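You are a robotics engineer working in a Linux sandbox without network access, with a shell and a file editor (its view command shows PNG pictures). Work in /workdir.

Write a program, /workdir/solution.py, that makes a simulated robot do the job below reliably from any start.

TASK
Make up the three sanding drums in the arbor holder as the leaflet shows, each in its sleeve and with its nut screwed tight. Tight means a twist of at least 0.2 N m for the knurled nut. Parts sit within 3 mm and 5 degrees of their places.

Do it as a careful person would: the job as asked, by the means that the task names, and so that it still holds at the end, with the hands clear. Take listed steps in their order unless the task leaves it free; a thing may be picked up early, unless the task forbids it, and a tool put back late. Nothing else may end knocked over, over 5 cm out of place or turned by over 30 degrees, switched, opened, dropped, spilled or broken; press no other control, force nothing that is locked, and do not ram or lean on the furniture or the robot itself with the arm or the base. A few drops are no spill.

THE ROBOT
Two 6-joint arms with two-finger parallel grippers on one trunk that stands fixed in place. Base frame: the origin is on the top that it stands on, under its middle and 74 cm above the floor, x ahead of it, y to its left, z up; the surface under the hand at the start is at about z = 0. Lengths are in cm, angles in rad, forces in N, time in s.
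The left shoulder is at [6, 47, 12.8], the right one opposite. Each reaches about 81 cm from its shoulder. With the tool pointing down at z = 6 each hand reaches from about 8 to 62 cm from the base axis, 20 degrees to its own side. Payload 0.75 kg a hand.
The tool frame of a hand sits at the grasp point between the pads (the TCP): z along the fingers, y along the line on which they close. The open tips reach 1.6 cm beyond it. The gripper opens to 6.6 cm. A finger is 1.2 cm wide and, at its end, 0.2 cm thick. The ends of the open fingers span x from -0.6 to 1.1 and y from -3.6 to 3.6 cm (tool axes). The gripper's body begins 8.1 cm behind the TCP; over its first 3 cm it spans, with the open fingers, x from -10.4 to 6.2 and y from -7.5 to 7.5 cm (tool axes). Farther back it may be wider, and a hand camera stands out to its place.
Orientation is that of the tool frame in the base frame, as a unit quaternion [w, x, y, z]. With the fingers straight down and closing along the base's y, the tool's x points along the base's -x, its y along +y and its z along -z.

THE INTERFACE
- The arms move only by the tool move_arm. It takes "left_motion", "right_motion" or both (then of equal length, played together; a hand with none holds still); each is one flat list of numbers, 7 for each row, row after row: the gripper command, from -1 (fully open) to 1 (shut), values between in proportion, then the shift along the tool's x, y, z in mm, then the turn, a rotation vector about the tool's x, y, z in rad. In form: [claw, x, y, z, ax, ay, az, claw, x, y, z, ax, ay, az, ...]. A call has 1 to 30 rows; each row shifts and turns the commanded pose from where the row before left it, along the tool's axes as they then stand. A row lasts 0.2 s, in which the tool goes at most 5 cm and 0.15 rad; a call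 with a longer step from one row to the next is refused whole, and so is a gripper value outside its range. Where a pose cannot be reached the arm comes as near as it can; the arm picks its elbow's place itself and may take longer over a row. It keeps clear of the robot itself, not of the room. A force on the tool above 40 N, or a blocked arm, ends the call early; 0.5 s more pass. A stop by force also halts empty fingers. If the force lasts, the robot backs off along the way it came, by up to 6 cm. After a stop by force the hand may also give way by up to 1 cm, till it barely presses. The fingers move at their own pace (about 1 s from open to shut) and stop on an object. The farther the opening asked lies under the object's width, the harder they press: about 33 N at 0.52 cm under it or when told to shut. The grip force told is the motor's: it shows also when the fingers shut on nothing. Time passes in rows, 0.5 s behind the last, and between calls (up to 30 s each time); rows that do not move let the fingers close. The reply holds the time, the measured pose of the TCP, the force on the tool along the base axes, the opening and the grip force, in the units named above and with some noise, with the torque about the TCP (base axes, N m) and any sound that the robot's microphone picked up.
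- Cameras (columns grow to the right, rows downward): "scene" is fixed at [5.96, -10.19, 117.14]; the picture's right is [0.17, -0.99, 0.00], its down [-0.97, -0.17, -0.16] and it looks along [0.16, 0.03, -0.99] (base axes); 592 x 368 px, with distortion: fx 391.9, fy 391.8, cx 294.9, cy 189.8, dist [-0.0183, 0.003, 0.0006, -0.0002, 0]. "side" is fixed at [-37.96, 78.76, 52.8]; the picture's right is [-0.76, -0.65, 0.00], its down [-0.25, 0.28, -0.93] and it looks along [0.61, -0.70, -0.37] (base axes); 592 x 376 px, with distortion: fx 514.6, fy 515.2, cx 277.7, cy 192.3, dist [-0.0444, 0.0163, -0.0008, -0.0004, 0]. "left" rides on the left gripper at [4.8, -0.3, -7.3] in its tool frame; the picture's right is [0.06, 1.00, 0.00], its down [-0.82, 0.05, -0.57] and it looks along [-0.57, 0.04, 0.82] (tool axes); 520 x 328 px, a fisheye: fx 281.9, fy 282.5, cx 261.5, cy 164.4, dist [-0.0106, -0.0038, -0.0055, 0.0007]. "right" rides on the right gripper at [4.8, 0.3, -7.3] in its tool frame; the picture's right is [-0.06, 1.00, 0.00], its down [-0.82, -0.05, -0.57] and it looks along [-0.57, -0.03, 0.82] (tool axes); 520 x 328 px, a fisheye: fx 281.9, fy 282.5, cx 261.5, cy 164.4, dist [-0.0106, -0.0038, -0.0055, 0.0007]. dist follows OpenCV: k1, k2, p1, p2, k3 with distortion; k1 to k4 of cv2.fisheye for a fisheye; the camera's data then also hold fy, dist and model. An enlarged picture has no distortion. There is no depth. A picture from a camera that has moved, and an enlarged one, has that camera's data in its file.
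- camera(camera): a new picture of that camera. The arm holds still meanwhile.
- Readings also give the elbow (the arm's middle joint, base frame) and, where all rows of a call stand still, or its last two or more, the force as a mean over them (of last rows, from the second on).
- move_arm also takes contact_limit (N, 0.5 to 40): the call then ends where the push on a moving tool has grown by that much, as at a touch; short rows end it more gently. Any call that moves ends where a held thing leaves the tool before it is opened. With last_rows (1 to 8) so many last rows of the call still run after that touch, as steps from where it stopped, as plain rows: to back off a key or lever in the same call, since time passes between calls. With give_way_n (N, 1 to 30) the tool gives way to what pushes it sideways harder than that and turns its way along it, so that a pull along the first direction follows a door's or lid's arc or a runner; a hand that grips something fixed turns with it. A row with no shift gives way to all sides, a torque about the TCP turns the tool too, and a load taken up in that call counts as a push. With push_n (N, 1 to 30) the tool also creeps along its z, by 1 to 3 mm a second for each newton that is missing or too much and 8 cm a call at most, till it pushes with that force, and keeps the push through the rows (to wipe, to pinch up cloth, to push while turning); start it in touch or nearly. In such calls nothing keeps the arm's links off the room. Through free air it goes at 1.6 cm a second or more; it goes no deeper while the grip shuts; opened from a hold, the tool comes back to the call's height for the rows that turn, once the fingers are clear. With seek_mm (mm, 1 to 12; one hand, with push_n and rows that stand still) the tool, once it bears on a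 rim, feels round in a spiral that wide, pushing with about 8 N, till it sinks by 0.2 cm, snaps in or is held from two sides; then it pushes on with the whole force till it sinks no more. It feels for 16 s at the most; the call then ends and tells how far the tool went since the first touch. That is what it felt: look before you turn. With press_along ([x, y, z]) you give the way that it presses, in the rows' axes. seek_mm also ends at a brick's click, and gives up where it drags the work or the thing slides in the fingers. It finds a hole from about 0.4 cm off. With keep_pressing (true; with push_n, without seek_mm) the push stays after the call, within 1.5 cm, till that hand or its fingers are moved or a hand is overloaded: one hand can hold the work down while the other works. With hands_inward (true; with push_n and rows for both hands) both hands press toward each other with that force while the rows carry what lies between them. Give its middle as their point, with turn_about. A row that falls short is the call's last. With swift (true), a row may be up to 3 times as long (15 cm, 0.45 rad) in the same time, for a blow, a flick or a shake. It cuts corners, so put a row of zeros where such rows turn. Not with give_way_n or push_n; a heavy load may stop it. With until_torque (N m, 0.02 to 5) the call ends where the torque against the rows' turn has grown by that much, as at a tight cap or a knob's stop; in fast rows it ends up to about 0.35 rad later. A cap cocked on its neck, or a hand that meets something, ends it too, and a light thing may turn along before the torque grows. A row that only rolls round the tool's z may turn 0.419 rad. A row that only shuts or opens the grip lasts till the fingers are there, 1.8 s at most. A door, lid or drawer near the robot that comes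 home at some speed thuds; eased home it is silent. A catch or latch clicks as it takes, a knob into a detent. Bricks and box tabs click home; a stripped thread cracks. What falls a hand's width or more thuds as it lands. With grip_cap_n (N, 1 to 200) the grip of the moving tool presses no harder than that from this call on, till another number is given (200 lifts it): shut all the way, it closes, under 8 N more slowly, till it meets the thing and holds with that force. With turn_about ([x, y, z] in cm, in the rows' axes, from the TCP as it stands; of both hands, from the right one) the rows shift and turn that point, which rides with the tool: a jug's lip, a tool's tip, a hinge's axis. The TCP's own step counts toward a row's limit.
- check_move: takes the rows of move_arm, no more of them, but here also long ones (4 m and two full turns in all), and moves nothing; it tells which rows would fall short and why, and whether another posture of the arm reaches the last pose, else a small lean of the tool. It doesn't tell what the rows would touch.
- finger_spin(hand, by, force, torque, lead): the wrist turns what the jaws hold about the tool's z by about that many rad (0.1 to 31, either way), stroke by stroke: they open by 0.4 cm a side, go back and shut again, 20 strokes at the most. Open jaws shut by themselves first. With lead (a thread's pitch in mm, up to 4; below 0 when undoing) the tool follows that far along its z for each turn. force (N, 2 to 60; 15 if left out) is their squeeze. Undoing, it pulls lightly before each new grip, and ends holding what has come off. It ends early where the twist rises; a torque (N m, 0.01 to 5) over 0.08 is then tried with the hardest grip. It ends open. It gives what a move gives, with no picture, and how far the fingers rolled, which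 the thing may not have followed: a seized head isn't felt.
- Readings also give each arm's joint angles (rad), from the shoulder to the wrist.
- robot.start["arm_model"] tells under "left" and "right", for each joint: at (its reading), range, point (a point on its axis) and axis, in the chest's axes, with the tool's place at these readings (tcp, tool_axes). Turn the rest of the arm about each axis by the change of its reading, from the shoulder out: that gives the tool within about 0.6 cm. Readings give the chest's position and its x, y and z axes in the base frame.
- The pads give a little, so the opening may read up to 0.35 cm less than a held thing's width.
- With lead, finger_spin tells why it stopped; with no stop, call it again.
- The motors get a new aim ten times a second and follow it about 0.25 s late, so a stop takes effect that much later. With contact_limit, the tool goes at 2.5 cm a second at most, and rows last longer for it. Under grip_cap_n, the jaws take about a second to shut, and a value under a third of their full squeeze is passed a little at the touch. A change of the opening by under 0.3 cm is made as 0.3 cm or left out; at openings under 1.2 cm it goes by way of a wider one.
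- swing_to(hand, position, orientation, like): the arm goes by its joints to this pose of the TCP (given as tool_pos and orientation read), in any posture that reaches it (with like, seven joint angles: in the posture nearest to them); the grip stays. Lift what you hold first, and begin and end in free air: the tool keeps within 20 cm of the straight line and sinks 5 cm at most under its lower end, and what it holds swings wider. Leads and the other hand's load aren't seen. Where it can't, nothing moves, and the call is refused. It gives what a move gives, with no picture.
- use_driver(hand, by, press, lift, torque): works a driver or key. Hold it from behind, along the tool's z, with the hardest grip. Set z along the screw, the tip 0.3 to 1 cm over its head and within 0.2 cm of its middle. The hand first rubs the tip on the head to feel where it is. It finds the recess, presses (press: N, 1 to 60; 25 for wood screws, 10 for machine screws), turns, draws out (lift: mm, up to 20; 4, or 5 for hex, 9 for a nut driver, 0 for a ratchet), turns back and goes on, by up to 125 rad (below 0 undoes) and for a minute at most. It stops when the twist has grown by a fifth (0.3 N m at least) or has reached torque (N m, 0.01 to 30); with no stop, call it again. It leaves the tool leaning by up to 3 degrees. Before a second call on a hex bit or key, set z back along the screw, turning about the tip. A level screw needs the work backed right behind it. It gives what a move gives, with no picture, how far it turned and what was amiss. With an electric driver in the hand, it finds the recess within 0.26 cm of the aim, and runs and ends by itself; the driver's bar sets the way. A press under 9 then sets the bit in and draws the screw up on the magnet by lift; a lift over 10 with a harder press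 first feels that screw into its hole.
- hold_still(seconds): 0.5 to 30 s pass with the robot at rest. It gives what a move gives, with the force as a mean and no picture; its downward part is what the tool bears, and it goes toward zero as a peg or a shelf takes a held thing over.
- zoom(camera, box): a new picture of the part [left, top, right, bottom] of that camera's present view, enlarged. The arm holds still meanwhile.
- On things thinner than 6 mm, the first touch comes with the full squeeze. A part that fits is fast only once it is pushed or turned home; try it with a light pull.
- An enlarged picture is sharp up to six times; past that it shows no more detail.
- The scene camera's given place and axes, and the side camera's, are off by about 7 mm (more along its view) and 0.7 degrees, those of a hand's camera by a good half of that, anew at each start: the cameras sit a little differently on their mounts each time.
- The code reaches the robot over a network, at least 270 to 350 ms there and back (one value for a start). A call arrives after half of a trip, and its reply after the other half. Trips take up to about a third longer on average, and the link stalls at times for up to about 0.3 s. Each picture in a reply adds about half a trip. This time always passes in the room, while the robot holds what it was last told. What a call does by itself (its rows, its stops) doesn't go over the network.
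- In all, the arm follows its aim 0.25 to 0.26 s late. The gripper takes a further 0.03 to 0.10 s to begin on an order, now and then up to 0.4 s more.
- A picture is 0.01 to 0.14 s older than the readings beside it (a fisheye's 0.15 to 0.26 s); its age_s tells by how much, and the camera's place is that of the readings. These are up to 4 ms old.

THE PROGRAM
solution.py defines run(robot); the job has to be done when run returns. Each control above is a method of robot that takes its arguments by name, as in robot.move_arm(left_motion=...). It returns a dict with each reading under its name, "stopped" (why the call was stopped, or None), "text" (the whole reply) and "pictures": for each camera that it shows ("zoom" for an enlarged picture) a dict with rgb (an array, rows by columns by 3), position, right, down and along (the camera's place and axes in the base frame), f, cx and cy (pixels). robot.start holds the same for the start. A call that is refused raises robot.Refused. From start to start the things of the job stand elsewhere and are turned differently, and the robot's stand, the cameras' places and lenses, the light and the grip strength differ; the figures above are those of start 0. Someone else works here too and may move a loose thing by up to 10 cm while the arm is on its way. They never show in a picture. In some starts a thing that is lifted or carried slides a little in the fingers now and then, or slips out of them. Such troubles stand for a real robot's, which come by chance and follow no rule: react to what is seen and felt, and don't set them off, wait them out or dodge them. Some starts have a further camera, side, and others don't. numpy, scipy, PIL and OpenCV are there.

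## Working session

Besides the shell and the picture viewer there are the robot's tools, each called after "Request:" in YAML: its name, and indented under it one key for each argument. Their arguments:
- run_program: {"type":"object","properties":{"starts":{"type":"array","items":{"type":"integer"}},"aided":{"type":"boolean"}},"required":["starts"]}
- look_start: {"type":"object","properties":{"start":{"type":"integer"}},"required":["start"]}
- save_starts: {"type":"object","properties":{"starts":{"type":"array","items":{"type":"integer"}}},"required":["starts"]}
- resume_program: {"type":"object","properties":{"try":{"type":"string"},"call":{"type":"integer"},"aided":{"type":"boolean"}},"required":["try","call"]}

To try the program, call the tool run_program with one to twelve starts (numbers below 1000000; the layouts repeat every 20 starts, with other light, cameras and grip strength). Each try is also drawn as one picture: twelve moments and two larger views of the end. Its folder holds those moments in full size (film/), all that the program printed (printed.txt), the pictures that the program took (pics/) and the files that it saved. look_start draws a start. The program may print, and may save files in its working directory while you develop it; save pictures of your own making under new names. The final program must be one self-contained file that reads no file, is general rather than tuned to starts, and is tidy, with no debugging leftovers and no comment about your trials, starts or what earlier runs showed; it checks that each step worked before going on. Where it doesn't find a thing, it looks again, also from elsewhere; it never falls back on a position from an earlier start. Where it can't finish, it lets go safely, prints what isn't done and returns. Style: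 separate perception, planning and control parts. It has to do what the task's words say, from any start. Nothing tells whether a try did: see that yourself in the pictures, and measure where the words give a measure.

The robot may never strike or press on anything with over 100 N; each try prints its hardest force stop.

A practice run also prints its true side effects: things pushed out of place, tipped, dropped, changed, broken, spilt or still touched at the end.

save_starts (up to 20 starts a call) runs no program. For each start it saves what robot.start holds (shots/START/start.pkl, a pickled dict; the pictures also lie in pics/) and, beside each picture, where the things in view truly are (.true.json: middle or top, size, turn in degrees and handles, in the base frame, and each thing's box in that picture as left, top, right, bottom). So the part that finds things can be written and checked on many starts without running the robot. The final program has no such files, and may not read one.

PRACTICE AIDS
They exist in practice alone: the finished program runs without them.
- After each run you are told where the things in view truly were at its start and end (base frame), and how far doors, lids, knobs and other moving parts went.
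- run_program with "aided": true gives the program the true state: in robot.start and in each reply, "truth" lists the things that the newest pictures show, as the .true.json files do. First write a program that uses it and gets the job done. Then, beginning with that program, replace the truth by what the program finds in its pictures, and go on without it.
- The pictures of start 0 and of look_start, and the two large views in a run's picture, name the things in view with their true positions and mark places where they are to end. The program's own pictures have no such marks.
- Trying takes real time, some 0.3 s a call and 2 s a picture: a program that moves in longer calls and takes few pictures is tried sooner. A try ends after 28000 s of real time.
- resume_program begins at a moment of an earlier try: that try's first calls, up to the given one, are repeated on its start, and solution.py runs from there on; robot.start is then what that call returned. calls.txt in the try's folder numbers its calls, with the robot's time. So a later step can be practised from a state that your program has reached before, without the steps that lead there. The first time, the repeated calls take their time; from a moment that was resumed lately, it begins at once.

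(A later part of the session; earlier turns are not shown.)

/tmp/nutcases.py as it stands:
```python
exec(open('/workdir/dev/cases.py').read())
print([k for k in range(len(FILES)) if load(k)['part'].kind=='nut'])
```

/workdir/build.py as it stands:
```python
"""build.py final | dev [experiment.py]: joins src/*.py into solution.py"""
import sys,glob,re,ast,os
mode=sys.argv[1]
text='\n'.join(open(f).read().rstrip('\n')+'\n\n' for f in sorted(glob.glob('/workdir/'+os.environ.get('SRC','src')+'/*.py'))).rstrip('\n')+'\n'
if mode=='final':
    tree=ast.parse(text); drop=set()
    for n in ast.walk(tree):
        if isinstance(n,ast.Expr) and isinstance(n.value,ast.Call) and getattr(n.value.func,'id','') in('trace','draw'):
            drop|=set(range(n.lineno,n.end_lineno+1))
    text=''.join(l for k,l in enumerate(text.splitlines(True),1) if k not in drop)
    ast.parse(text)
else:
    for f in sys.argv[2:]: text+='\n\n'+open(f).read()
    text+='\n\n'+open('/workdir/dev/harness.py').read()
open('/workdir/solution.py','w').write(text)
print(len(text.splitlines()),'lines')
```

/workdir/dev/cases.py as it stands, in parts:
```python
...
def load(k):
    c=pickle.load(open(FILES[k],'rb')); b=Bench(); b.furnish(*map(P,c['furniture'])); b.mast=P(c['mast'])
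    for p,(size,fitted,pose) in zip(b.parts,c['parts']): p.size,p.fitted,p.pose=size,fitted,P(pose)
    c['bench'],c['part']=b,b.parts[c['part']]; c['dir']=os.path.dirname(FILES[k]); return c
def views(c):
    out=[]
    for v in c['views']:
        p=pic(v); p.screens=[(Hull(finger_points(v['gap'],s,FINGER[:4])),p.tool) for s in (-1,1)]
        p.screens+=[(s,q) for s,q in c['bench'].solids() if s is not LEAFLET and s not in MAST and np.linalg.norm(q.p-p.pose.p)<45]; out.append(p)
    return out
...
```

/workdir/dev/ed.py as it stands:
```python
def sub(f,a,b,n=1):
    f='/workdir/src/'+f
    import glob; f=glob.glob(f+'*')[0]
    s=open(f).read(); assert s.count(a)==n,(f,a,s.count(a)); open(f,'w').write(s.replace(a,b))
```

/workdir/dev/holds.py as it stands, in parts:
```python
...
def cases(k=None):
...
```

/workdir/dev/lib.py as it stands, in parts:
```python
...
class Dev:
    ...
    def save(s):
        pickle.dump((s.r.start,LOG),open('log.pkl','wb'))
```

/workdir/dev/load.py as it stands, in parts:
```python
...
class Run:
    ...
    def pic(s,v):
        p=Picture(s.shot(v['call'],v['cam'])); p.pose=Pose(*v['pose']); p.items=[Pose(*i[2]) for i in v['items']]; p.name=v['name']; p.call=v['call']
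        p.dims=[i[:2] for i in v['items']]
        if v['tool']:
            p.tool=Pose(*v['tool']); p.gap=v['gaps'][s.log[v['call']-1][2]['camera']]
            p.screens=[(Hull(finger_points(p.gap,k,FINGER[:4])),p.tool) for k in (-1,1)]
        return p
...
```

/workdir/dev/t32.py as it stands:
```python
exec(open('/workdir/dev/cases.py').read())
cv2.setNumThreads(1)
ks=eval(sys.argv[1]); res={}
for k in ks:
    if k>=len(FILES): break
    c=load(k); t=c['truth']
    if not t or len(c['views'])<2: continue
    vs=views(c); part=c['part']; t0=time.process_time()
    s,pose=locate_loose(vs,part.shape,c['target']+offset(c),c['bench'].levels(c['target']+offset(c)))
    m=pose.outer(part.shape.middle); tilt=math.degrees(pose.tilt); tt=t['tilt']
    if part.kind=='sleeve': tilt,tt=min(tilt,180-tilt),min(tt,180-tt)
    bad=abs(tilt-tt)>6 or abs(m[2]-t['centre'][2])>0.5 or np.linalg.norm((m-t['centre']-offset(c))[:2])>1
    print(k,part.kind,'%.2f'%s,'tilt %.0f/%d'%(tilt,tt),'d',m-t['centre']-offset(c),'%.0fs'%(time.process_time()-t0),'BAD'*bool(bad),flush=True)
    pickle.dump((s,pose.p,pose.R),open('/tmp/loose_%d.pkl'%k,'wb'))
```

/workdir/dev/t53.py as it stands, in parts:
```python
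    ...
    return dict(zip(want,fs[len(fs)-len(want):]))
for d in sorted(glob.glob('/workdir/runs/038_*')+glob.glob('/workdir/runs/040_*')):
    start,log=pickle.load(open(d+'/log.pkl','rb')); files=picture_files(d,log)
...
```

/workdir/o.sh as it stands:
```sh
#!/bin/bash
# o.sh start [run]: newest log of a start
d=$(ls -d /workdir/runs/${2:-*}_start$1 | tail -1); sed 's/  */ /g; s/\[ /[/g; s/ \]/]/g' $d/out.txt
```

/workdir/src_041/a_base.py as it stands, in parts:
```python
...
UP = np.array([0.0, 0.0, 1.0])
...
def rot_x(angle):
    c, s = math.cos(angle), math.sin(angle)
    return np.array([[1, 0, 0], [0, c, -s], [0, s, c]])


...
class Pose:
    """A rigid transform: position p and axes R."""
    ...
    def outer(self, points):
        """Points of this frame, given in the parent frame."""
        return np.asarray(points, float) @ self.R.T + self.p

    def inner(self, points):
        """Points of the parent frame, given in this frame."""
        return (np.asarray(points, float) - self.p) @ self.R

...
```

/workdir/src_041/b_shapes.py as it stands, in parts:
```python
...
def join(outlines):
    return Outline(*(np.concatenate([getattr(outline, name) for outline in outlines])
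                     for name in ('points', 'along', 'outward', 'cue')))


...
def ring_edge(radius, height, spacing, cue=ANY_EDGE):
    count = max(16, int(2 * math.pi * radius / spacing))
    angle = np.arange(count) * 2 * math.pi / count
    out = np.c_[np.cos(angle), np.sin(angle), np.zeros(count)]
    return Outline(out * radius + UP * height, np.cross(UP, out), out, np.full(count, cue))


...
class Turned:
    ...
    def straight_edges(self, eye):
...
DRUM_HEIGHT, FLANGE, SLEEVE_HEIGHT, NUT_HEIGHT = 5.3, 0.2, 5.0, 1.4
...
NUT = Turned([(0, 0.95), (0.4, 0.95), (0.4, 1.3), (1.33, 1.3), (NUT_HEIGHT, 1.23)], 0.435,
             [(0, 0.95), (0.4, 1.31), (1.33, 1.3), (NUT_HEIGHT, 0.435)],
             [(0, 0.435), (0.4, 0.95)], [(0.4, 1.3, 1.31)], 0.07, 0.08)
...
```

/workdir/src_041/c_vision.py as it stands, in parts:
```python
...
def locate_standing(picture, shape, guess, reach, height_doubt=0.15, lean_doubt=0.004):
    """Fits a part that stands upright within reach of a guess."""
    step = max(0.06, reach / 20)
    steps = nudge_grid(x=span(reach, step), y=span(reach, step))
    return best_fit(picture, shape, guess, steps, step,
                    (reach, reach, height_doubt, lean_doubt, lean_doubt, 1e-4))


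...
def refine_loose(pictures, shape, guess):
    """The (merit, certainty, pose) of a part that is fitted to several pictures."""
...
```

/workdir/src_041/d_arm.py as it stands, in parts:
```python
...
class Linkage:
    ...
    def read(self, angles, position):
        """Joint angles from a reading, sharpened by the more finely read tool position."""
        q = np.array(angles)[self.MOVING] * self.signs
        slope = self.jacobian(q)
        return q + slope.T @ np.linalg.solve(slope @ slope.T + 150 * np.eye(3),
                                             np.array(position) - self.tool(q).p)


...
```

```bash
cd /workdir && cat > dev/t55.py <<'EOF'
exec(open('/workdir/dev/load.py').read())
import copy
cv2.setNumThreads(1)
def mk(r):
    a=copy.copy(NUT); a.rings=[(0,0.95),(0.4,1.31),*r,(1.4,0.435)]; return a
M=[mk([(1.4,1.23)]),mk([(1.33,1.3)]),mk([(1.33,1.3),(1.4,1.23)])]
rows=[]
for d in sorted(sum((glob.glob('/workdir/runs/%s_*'%k) for k in sys.argv[1:]),[])):
    r=Run(d.split('/')[-1])
    for v in r.views:
        if v['name']!='sight' or abs(v['items'][0][0]-1.4)>0.01: continue
        pose=Pose(*v['items'][0][2])
        if pose.tilt>0.1 or abs(pose.p[2])>1.2: continue
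        eye=pose.inner(v['pose'][0]); ang=math.degrees(math.atan2(math.hypot(*eye[:2]),eye[2]-1.4))
        p=r.pic(v); g=Pose(pose.p*(1,1,0))
        f=[locate_standing(p,s,locate_standing(p,s,g,0.6,0.3).pose,0.6,0.3) for s in M]
        if f[0].support>0.5: rows.append((ang,*[x.pose.p[2]*10 for x in f],*[x.support for x in f]))
np.save('/tmp/t55_%s.npy'%sys.argv[1],np.array(rows))
EOF
python3 dev/t55.py 041 034 & python3 dev/t55.py 040 038; wait
python3 - <<'EOF'
import numpy as np
np.set_printoptions(precision=2,suppress=True,linewidth=180)
A=np.r_[np.load('/tmp/t55_041.npy'),np.load('/tmp/t55_040.npy')]
for lo,hi in((0,5),(5,12),(12,20),(20,25),(25,70)):
    B=A[(A[:,0]>=lo)&(A[:,0]<hi)]
    if len(B): print(lo,len(B),'mean',B[:,1:4].mean(0),'sd',B[:,1:4].std(0),'min',B[:,1:4].min(0),'max',B[:,1:4].max(0),'sup',B[:,4:].mean(0))
EOF
```

```text
0 21 mean [5.98 0.18 0.56] sd [1.9  0.48 0.7 ] min [-0.12 -1.09 -1.16] max [8.05 0.85 1.51] sup [0.9  0.98 0.79]
5 6 mean [ 2.45 -0.45  0.14] sd [1.83 0.54 0.54] min [ 0.93 -1.21 -0.61] max [6.44 0.53 1.14] sup [0.77 0.91 0.78]
12 217 mean [ 0.49 -0.34 -0.  ] sd [0.82 0.58 0.48] min [-1.1  -2.95 -1.42] max [2.32 1.11 1.2 ] sup [0.83 0.93 0.86]
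20 156 mean [ 0.46 -0.36  0.01] sd [0.73 0.58 0.54] min [-1.23 -2.17 -1.41] max [2.01 0.91 1.01] sup [0.86 0.94 0.88]
25 39 mean [-0.   -0.27 -0.12] sd [0.43 0.43 0.38] min [-1.02 -1.52 -1.05] max [0.96 0.62 0.59] sup [0.9  0.93 0.9 ]
```

```bash
cd /workdir && PYTHONPATH=dev python3 - <<'EOF'
from ed import sub
sub('b_', "[(0, 0.95), (0.4, 1.31), (1.33, 1.3), (NUT_HEIGHT, 0.435)]", "[(0, 0.95), (0.4, 1.31), (1.33, 1.3), (NUT_HEIGHT, 1.23), (NUT_HEIGHT, 0.435)]")
sub('h_', "Pose(self.nut.pose.p + UP * 0.14)", "Pose(self.nut.pose.p + UP * 0.11)")
sub('h_', "(self.heights[-1] - 0.16)", "(self.heights[-1] - 0.19)")
sub('h_', "np.median(self.heights[-3:]) > 0.25:", "np.median(self.heights[-3:]) > 0.3:")
EOF
sed -i "s#glob.glob('/workdir/runs/038_\*')+glob.glob('/workdir/runs/040_\*')#glob.glob('/workdir/runs/038_*')+glob.glob('/workdir/runs/040_*')+glob.glob('/workdir/runs/041_*')#" dev/t53.py
KS=$(python3 /tmp/nutcases.py); python3 dev/t53.py src > /tmp/c.txt & SRC=src python3 dev/t32.py "$KS" > /tmp/d.txt; wait; cat /tmp/c.txt; cut -c1-30 /tmp/a.txt | paste - /tmp/d.txt
```

```text
038_start53 [0.8  0.77 0.74] []
038_start61 [0.84 0.8  0.77] []
038_start63 [0.82 0.81 0.81] []
038_start64 [0.96 0.81 0.75] []
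038_start65 [0.82 0.78 0.77] []
038_start66 [0.87 0.83 0.77] []
038_start67 [0.98 0.76 0.7 ] []
038_start68 [0.85 0.8  0.79] []
038_start69 [0.92 0.85 0.81] []
038_start70 [0.81 0.78 0.77] []
038_start71 [0.85 0.84 0.79] []
038_start72 [0.86 0.86 0.83] []
040_start85 [0.82 0.79 0.79] []
040_start86 [0.83 0.75 0.74] []
040_start87 [0.88 0.85 0.85] []
040_start88 [0.81 0.75 0.75] []
040_start89 [0.78 0.77 0.76] []
040_start90 [0.78 0.77 0.74] []
040_start91 [0.83 0.77 0.72] []
040_start92 [0.9  0.8  0.67] []
040_start93 [0.82 0.79 0.77] []
040_start94 [0.86 0.85 0.81] []
040_start95 [0.8  0.76 0.76] []
040_start96 [0.85 0.83 0.77] []
041_start100 [0.83 0.77 0.75] []
041_start101 [0.85 0.79 0.77] []
041_start102 [0.8  0.78 0.77] []
041_start103 [0.85 0.8  0.79] ['medium sleeve']
041_start104 [0.84 0.81 0.81] []
041_start105 [0.8  0.79 0.78] []
041_start106 [0.86 0.8  0.77] ['small sleeve']
041_start91 [0.83 0.77 0.72] []
041_start95 [0.8  0.76 0.76] []
041_start97 [0.84 0.81 0.78] []
041_start98 [0.8  0.79 0.77] []
041_start99 [0.81 0.79 0.78] []
3 nut 0.76 tilt 90/90 d [-0.1 	3 nut 0.74 tilt 91/90 d [-0.09 -0.01  0.01] 37s 
4 nut 0.89 tilt 0/0 d [-0.14 -	4 nut 0.87 tilt 0/0 d [-0.13 -0.07 -0.04] 31s 
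5 nut 0.77 tilt 180/180 d [ 1.	5 nut 0.76 tilt 180/180 d [ 1.35 -0.7  -0.02] 34s BAD
11 nut 0.91 tilt 14/11 d [0.1 	11 nut 0.84 tilt 13/11 d [0.09 0.   0.  ] 27s 
12 nut 0.00 tilt 100/0 d [ 1.3	12 nut 0.00 tilt 80/0 d [ 1.19 -3.17 -1.46] 15s BAD
18 nut 0.77 tilt 0/0 d [0.07 0	18 nut 0.81 tilt 0/0 d [0.07 0.02 0.07] 23s 
23 nut 0.86 tilt 0/0 d [-0.06 	23 nut 0.80 tilt 0/0 d [-0.05 -0.09  0.11] 20s 
24 nut 0.86 tilt 0/0 d [-0.03 	24 nut 0.83 tilt 0/0 d [-0.04 -0.01  0.03] 22s 
30 nut 0.63 tilt 180/180 d [-1	30 nut 0.78 tilt 0/180 d [-1.31 -1.56 -0.28] 27s BAD
36 nut 0.72 tilt 0/0 d [-0.09 	36 nut 0.78 tilt 0/0 d [-0.1   0.01  0.  ] 35s 
37 nut 0.73 tilt 0/0 d [-0.13 	37 nut 0.80 tilt 0/0 d [-0.17 -0.06  0.02] 20s 
42 nut 0.76 tilt 0/0 d [-0.09 	42 nut 0.85 tilt 0/0 d [-0.12 -0.03  0.06] 20s 
43 nut 0.64 tilt 180/180 d [-0	43 nut 0.72 tilt 0/180 d [-0.01  0.   -0.23] 35s BAD
49 nut 0.69 tilt 0/0 d [-0.11 	49 nut 0.83 tilt 0/0 d [-0.15  0.1  -0.03] 19s 
50 nut 0.71 tilt 180/180 d [ 0	50 nut 0.73 tilt 180/180 d [ 0.16  0.06 -0.  ] 36s 
55 nut 0.72 tilt 0/0 d [-0.64 	55 nut 0.78 tilt 0/0 d [-0.64  0.51  0.01] 20s 
59 nut 0.80 tilt 0/0 d [0.95 2	59 nut 0.78 tilt 0/0 d [0.95 2.86 0.06] 20s BAD
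64 nut 0.73 tilt 0/0 d [-0.02 	64 nut 0.79 tilt 0/0 d [-0.07 -0.33  0.04] 20s 
69 nut 0.91 tilt 0/0 d [0.01 0	69 nut 0.86 tilt 0/0 d [0.01 0.11 0.05] 25s 
70 nut 0.74 tilt 0/0 d [-0.04 	70 nut 0.86 tilt 0/0 d [-0.05  0.01 -0.03] 19s 
```

```bash
cd /workdir && PYTHONPATH=dev python3 - <<'EOF'
from ed import sub
sub('b_', '''    rings: the (height, radius) of edges that show; under: of those that show from below alone;
    walls: (from, to, radius) of outlines that show; roughness: how wavy its edges are.
    """

    def __init__(self, profile, bore=-1.0, rings=(), under=(), walls=(), spacing=0.1, roughness=0.0):
        self.heights, self.radii = np.array(profile, float).T
        self.bore, self.rings, self.under, self.walls = bore, rings, under, walls
''', '''    rings: the (height, radius) of edges that show; under: of those that show from below alone;
    walls: (from, to, radius) of outlines that show; roughness: how wavy its edges are;
    bevel: two rings so close that they may show as one, and so count half each.
    """

    def __init__(self, profile, bore=-1.0, rings=(), under=(), walls=(), spacing=0.1, roughness=0.0, bevel=()):
        self.heights, self.radii = np.array(profile, float).T
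        self.bore, self.rings, self.under, self.walls, self.bevel = bore, [*rings, *bevel], under, walls, bevel
''')
sub('b_', '''        outline = join([ring_edge(radius, height, self.spacing) for height, radius in rings] + self.straight_edges(eye))
''', '''        outline = join([ring_edge(radius, height, self.spacing * (2 if (height, radius) in self.bevel else 1))
                        for height, radius in rings] + self.straight_edges(eye))
''')
sub('b_', '''             [(0, 0.95), (0.4, 1.31), (1.33, 1.3), (NUT_HEIGHT, 1.23), (NUT_HEIGHT, 0.435)],
             [(0, 0.435), (0.4, 0.95)], [(0.4, 1.3, 1.31)], 0.07, 0.08)
''', '''             [(0, 0.95), (0.4, 1.31), (NUT_HEIGHT, 0.435)], [(0, 0.435), (0.4, 0.95)], [(0.4, 1.3, 1.31)],
             0.07, 0.08, [(1.33, 1.3), (NUT_HEIGHT, 1.23)])
''')
EOF
cat > dev/t56.py <<'EOF'
exec(open('/workdir/dev/cases.py').read())
import copy
cv2.setNumThreads(1)
def mk(r):
    a=copy.copy(NUT); a.rings=[(0,0.95),(0.4,1.31),*r,(1.4,0.435)]; a.bevel=(); return a
M=[mk([(1.4,1.23)]),mk([(1.33,1.3)]),mk([(1.33,1.3),(1.4,1.23)]),NUT]
for k in eval(sys.argv[1]):
    c=load(k); t=c['truth']
    if t['tilt'] not in (0,180) or k==12: continue
    vs=views(c); s,p,R=pickle.load(open('/tmp/loose_%d.pkl'%k,'rb')); m=Pose(p,R).outer(NUT.middle)
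    out=[]
    for S in M:
        res=[]
        for tilt in (t['tilt'],180-t['tilt']):
            res.append(max((refine_loose(vs,S,Pose((m[0],m[1],t['centre'][2]+dz),rot_x(math.radians(tilt)))@Pose(-NUT.middle)) for dz in (-0.3,0,0.3)),key=lambda f:f[0]))
        out.append('%4.0f/%4.0f (z %+.2f/%+.2f)'%(res[0][0],res[1][0],*(r[2].outer(NUT.middle)[2]-t['centre'][2] for r in res)))
    print(k,t['tilt'],*out,flush=True)
EOF
python3 dev/t56.py "[4,5,18,23,24,30,36,37]" > /tmp/a2.txt & python3 dev/t56.py "[42,43,49,50,55,59,64,69,70]"; wait; cat /tmp/a2.txt
```

```text
42 0  468/ 378 (z +0.05/+0.40)  643/ 522 (z +0.05/+0.37)  836/ 524 (z +0.06/+0.37)  569/ 444 (z +0.06/+0.39)
43 180  543/ 432 (z +0.10/-0.19)  628/ 447 (z +0.10/-0.21)  628/ 649 (z +0.10/-0.23)  586/ 407 (z +0.10/-0.19)
49 0  436/ 370 (z -0.02/+0.28)  625/ 512 (z -0.04/+0.28)  828/ 512 (z -0.03/+0.28)  567/ 442 (z -0.04/+0.28)
50 180  607/ 321 (z -0.00/-0.27)  739/ 541 (z -0.00/-0.33)  744/ 536 (z -0.00/-0.30)  674/ 309 (z -0.00/-0.28)
55 0  459/ 336 (z +0.01/+0.31)  590/ 431 (z -0.00/+0.32)  766/ 431 (z +0.01/+0.32)  511/ 377 (z +0.01/+0.31)
59 0  531/ 266 (z +0.07/+0.30)  550/ 411 (z +0.06/+0.36)  767/ 411 (z +0.06/+0.36)  528/ 340 (z +0.07/+0.33)
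64 0  461/ 358 (z +0.03/+0.32)  610/ 487 (z +0.03/+0.36)  760/ 487 (z +0.03/+0.36)  517/ 418 (z +0.04/+0.36)
69 0  580/ 263 (z +0.06/+0.31)  556/ 426 (z +0.05/+0.35)  797/ 440 (z +0.05/+0.34)  553/ 319 (z +0.05/+0.34)
70 0  478/ 366 (z -0.02/+0.26)  659/ 516 (z -0.04/+0.28)  869/ 516 (z -0.03/+0.28)  591/ 443 (z -0.03/+0.27)
4 0  615/ 325 (z -0.03/+0.16)  623/ 450 (z -0.05/+0.14)  891/ 457 (z -0.04/+0.17)  616/ 383 (z -0.04/+0.16)
5 180  554/ 354 (z +0.03/-0.28)  666/ 444 (z +0.02/-0.32)  666/ 561 (z +0.02/-0.31)  612/ 360 (z +0.03/-0.31)
18 0  437/ 351 (z +0.04/+0.35)  646/ 550 (z +0.06/+0.39)  780/ 553 (z +0.07/+0.39)  547/ 440 (z +0.07/+0.38)
23 0  503/ 295 (z +0.13/-0.51)  513/ 358 (z +0.09/+0.40)  725/ 358 (z +0.11/+0.40)  486/ 324 (z +0.11/-0.49)
24 0  565/ 378 (z +0.06/+0.34)  603/ 512 (z +0.02/+0.34)  805/ 546 (z +0.03/+0.33)  575/ 451 (z +0.03/+0.34)
30 180  482/ 447 (z +0.04/-0.25)  655/ 467 (z +0.04/-0.28)  655/ 686 (z +0.04/-0.28)  567/ 472 (z +0.04/-0.27)
36 0  462/ 295 (z -0.00/+0.22)  572/ 422 (z -0.03/+0.25)  767/ 422 (z +0.00/+0.25)  517/ 362 (z +0.00/+0.24)
37 0  470/ 281 (z -0.02/+0.22)  556/ 424 (z +0.00/+0.26)  766/ 424 (z +0.02/+0.26)  507/ 351 (z +0.02/+0.22)
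```

```bash
cd /workdir && for f in dev/t54.py dev/t55.py; do sed -i 's/^M=\[.*/M=[mk([(1.4,1.23)]),NUT,NUT][:2]/; s/(1.4,0.435)\]; return a/(1.4,0.435)]; a.bevel=(); return a/' $f; done
(python3 dev/t54.py 041; python3 dev/t55.py 041 034) & (python3 dev/t54.py 040; python3 dev/t55.py 040 038); wait
python3 - <<'EOF'
import numpy as np
np.set_printoptions(precision=2,suppress=True,linewidth=180)
A=np.r_[np.load('/tmp/t55_041.npy'),np.load('/tmp/t55_040.npy')]
for lo,hi in((0,5),(5,12),(12,20),(20,25),(25,70)):
    B=A[(A[:,0]>=lo)&(A[:,0]<hi)]
    if len(B): print(lo,len(B),'mean',B[:,1:3].mean(0),'sd',B[:,1:3].std(0),'min',B[:,1:3].min(0),'max',B[:,1:3].max(0),'sup',B[:,3:].mean(0))
EOF
```

```text
70
 mean [0.52 0.22]
 sd   [0.69 0.56]
 min  [-0.91 -1.3 ]
 max  [2.03 1.21]
72
 mean [0.48 0.15]
 sd   [0.75 0.63]
 min  [-0.82 -1.1 ]
 max  [1.86 1.23]
0 21 mean [5.98 0.45] sd [1.9  0.69] min [-0.12 -1.21] max [8.05 1.44] sup [0.9  0.82]
5 6 mean [ 2.45 -0.13] sd [1.83 0.65] min [ 0.93 -0.92] max [6.44 1.01] sup [0.77 0.79]
12 217 mean [ 0.49 -0.13] sd [0.82 0.46] min [-1.1  -1.36] max [2.32 1.1 ] sup [0.83 0.87]
20 156 mean [ 0.46 -0.1 ] sd [0.73 0.51] min [-1.23 -1.39] max [2.01 1.09] sup [0.86 0.89]
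25 39 mean [-0.   -0.12] sd [0.43 0.37] min [-1.02 -1.13] max [0.96 0.58] sup [0.9 0.9]
```

```bash
cd /workdir && python3 dev/t53.py src > /tmp/e.txt; paste /tmp/c.txt /tmp/e.txt | cut -c1-110 | awk '{print}' | head -40
```

```text
038_start53 [0.8  0.77 0.74] []	038_start53 [0.73 0.71 0.7 ] []
038_start61 [0.84 0.8  0.77] []	038_start61 [0.83 0.8  0.72] []
038_start63 [0.82 0.81 0.81] []	038_start63 [0.83 0.8  0.75] []
038_start64 [0.96 0.81 0.75] []	038_start64 [0.92 0.82 0.72] []
038_start65 [0.82 0.78 0.77] []	038_start65 [0.76 0.75 0.71] []
038_start66 [0.87 0.83 0.77] []	038_start66 [0.91 0.8  0.76] []
038_start67 [0.98 0.76 0.7 ] []	038_start67 [0.94 0.75 0.66] []
038_start68 [0.85 0.8  0.79] []	038_start68 [0.8  0.78 0.76] []
038_start69 [0.92 0.85 0.81] []	038_start69 [0.85 0.79 0.76] []
038_start70 [0.81 0.78 0.77] []	038_start70 [0.79 0.76 0.75] []
038_start71 [0.85 0.84 0.79] []	038_start71 [0.85 0.79 0.75] []
038_start72 [0.86 0.86 0.83] []	038_start72 [0.83 0.8  0.79] []
040_start85 [0.82 0.79 0.79] []	040_start85 [0.79 0.78 0.76] []
040_start86 [0.83 0.75 0.74] []	040_start86 [0.79 0.71 0.7 ] []
040_start87 [0.88 0.85 0.85] []	040_start87 [0.84 0.83 0.78] []
040_start88 [0.81 0.75 0.75] []	040_start88 [0.81 0.72 0.71] []
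040_start89 [0.78 0.77 0.76] []	040_start89 [0.79 0.76 0.72] []
040_start90 [0.78 0.77 0.74] []	040_start90 [0.76 0.73 0.71] []
040_start91 [0.83 0.77 0.72] []	040_start91 [0.8  0.71 0.66] []
040_start92 [0.9  0.8  0.67] []	040_start92 [0.87 0.85] ['nut']
040_start93 [0.82 0.79 0.77] []	040_start93 [0.79 0.73 0.73] []
040_start94 [0.86 0.85 0.81] []	040_start94 [0.83 0.81 0.77] []
040_start95 [0.8  0.76 0.76] []	040_start95 [0.78 0.71 0.71] []
040_start96 [0.85 0.83 0.77] []	040_start96 [0.88 0.76 0.73] []
041_start100 [0.83 0.77 0.75] []	041_start100 [0.89 0.72 0.7 ] []
041_start101 [0.85 0.79 0.77] []	041_start101 [0.83 0.76 0.72] []
041_start102 [0.8  0.78 0.77] []	041_start102 [0.76 0.74 0.73] []
041_start103 [0.85 0.8  0.79] ['medium sleeve']	041_start103 [0.82 0.74 0.73] ['medium sleeve']
041_start104 [0.84 0.81 0.81] []	041_start104 [0.83 0.79 0.76] []
041_start105 [0.8  0.79 0.78] []	041_start105 [0.79 0.76 0.71] []
041_start106 [0.86 0.8  0.77] ['small sleeve']	041_start106 [0.83 0.75 0.75] ['small sleeve']
041_start91 [0.83 0.77 0.72] []	041_start91 [0.81 0.71 0.66] []
041_start95 [0.8  0.76 0.76] []	041_start95 [0.78 0.72 0.71] []
041_start97 [0.84 0.81 0.78] []	041_start97 [0.78 0.77 0.75] []
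041_start98 [0.8  0.79 0.77] []	041_start98 [0.8  0.74 0.73] []
041_start99 [0.81 0.79 0.78] []	041_start99 [0.79 0.76 0.73] []
```

```bash
cd /workdir && ./o.sh 100 041 | awk -F'[][ ]' '$2>=66 && $2<=150' | grep -v "way\|settle" | cut -c1-140 | head -90
```

```text
[67 147s] sight arbor <[11.76 12.04 0.37] tilt 0.1 yaw 0> moved [-0.01 0.01 -0.03] 416 462
[70 150s] sight arbor <[11.76 12.01 0.29] tilt 0.1 yaw 0> moved [0. -0.03 -0.08] 388 439
[75 159s] gap 0.680 width 0.800
[77 162s] hold arbor [2.31 -0.04 -7.51 -0.3 -2.25 0.] 132 306 0.431 gap 0.620
[78 162s] hold arbor [1.04 -0.05 -35.49 -0.21 -0.65 0.] 385 414 0.930 gap 0.620
[80 168s] hold arbor [25.32 0.49 8.8 0.09 -14.61 0.] 135 328 0.412 gap 0.620
[81 168s] hold arbor [31.79 1.36 3.65 0.84 -20.38 0.] 325 384 0.846 gap 0.620
[81 168s] turn -30.000 0.000 0.000
[82 168s] holder 0.068 [-0.1 -0.07 -0.01 0.01 -0.01 -0.] 105 110
[85 174s] lower [-0.1 -0.3 7.59] F [0.4 0.6 1.1]
[86 175s] lower [0.21 0.12 4.73] F [1.7 -0.1 1.8]
[87 176s] lower [-0.55 0.56 1.85] F [0.2 -0.1 1.3]
[88 177s] lower [-0.31 0.43 0.02] F [-0.3 -0.1 1.4]
[89 178s] lower [-0.43 0.09 -1.29] F [0.8 0.1 0.9]
[90 179s] lower [0.38 2.21 -3.73] F [1. 1.8 7.8]
[91 180s] lower [1.17 4.3 -3.88] F [0.1 1.6 11.4]
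[92 180s] hold arbor [-4.16 0.99 0.89 0.68 2.48 0.] 357 392 0.911 gap 0.620
[92 180s] left 2.093
[92 180s] lower [0.2 0.12 -3.07] F [0.1 1.6 11.4]
[93 180s] hold arbor [-0.25 0.01 0.04 -0. 0.17 0.] 360 392 0.918 gap 0.620
[93 180s] left 2.098
[93 180s] lower [0.2 -0.13 -3.02] F [0.1 1.6 11.4]
[94 180s] hold arbor [-0.08 0. 0.05 -0.01 0.05 0.] 354 391 0.905 gap 0.620
[94 180s] left 2.103
[94 180s] MISSED 2.103
[98 188s] hold arbor [0.03 -0.75 -0.04 -0.48 -0.01 0.] 351 392 0.895 gap 0.620
[98 188s] turn 0.000 0.000 0.000
[99 188s] holder 0.068 [0.09 -0.05 0.17 -0.04 -0.01 0.01] 99 100
[100 190s] lower [-0.89 0.81 6.87] F [-0.5 1. 1.3]
[101 192s] lower [-0.59 0.7 4.64] F [0.4 0.7 1.6]
[102 192s] lower [-0.41 0.37 1.75] F [0.3 1.1 1.3]
[103 194s] lower [0.13 0.19 -0.89] F [0.6 1. 1.]
[104 195s] lower [-0.2 -0.05 -2.68] F [-0.1 0.7 2.3]
[105 196s] lower [0.51 1.41 -3.04] F [-0.2 2.5 8.9]
[106 197s] lower [1.1 2.68 -3.09] F [0.6 2.2 10.5]
[107 197s] hold arbor [-2.78 -0.28 -0.03 -0.16 1.84 -0.] 352 396 0.889 gap 0.620
[107 197s] left 2.085
[107 197s] lower [-0.03 0.13 -3.15] F [0.6 2.2 10.5]
[108 197s] hold arbor [-0.18 0.02 0.01 0. 0.14 -0.] 352 396 0.889 gap 0.620
[108 197s] left 2.086
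[108 197s] lower [-0.14 -0.02 -3.14] F [0.6 2.2 10.5]
[109 197s] hold arbor [-0.02 -0.01 0.04 0. -0.01 0.] 355 396 0.896 gap 0.620
[109 197s] left 2.091
[109 197s] lower [-0.14 -0.04 -3.09] F [0.6 2.2 10.5]
[110 197s] hold arbor [-0.04 -0.05 -0.01 -0.03 0.01 0.] 348 396 0.879 gap 0.620
[110 197s] left 2.090
[110 197s] MISSED 2.090
[114 204s] hold arbor [-0.17 -0.03 0.32 -0.04 -0.01 0.] 349 397 0.879 gap 0.620
[114 204s] turn 15.000 0.000 0.000
[115 204s] holder 0.067 [0.04 -0.15 -0.12 -0.02 -0. 0.05] 159 168
[117 208s] lower [-0.41 -0.46 7.45] F [0.4 0.3 1.3]
[118 209s] lower [-0.09 -0.29 4.85] F [-0.4 -0.1 0.1]
[119 210s] lower [0.11 0.44 1.42] F [0.1 0.2 1.4]
[120 211s] lower [0.52 1.15 -0.01] F [-0.2 0.3 6.9]
[121 212s] lower [1.84 3.56 -0.19] F [0.9 1.6 10.7]
[122 212s] hold arbor [-3.02 -1.2 0.1 -0.78 2. 0.] 356 398 0.894 gap 0.620
[122 212s] turn 15.000 0.000 0.000
[122 212s] left 2.386
[122 212s] MISSED 2.386
[126 218s] hold arbor [0.34 0.51 -0.17 0.34 -0.14 -0.] 359 398 0.902 gap 0.620
[126 218s] turn -15.000 0.000 0.000
[127 218s] holder 0.066 [0.07 0.15 0.13 -0. 0. -0.05] 110 110
[130 222s] lower [0.61 0.17 6.99] F [0.4 1.1 1.]
[131 224s] lower [0.62 0.07 3.94] F [0.6 0.7 1.9]
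[132 225s] lower [-0.36 1.45 2.17] F [0.6 0.8 0.9]
[133 226s] lower [0.06 -0.34 -0.57] F [0.5 1.1 0.5]
[134 227s] lower [0.67 -0.36 -2.26] F [-0.5 0. 3.7]
[135 228s] lower [0.44 -0.96 -6.42] F [0.4 -0.3 1.9]
[136 229s] lower [0.34 -0.59 -14.82] F [0.2 -0.2 1.4]
[137 230s] lower [0.42 -0.45 -17.55] F [0.2 -0.2 2.8]
[138 231s] lower [0.55 -0.76 -19.94] F [0.9 0.3 1.5]
[139 232s] lower [0.33 -0.91 -23.13] F [1.4 0.6 1.1]
[140 233s] lower [0.47 -0.54 -24.14] F [-0.1 -1.1 6.7]
[141 233s] hold arbor [-1.87 0.77 0.29 0.49 1.12 -0.] 349 403 0.866 gap 0.620
[141 233s] left 0.015
[145 239s] seated large arbor [-0.27 0.64 -0.24 0.08 0.08 -0.] 362 461
[145 239s] ===== arbor small left 0.350 0.139
[150 257s] sight arbor <[11.9 6.42 0.36] tilt 0.1 yaw 0> moved [0.11 -0.11 -0.04] 355 462
```

```bash
cd /workdir && python3 build.py dev
```

```text
2478 lines
```

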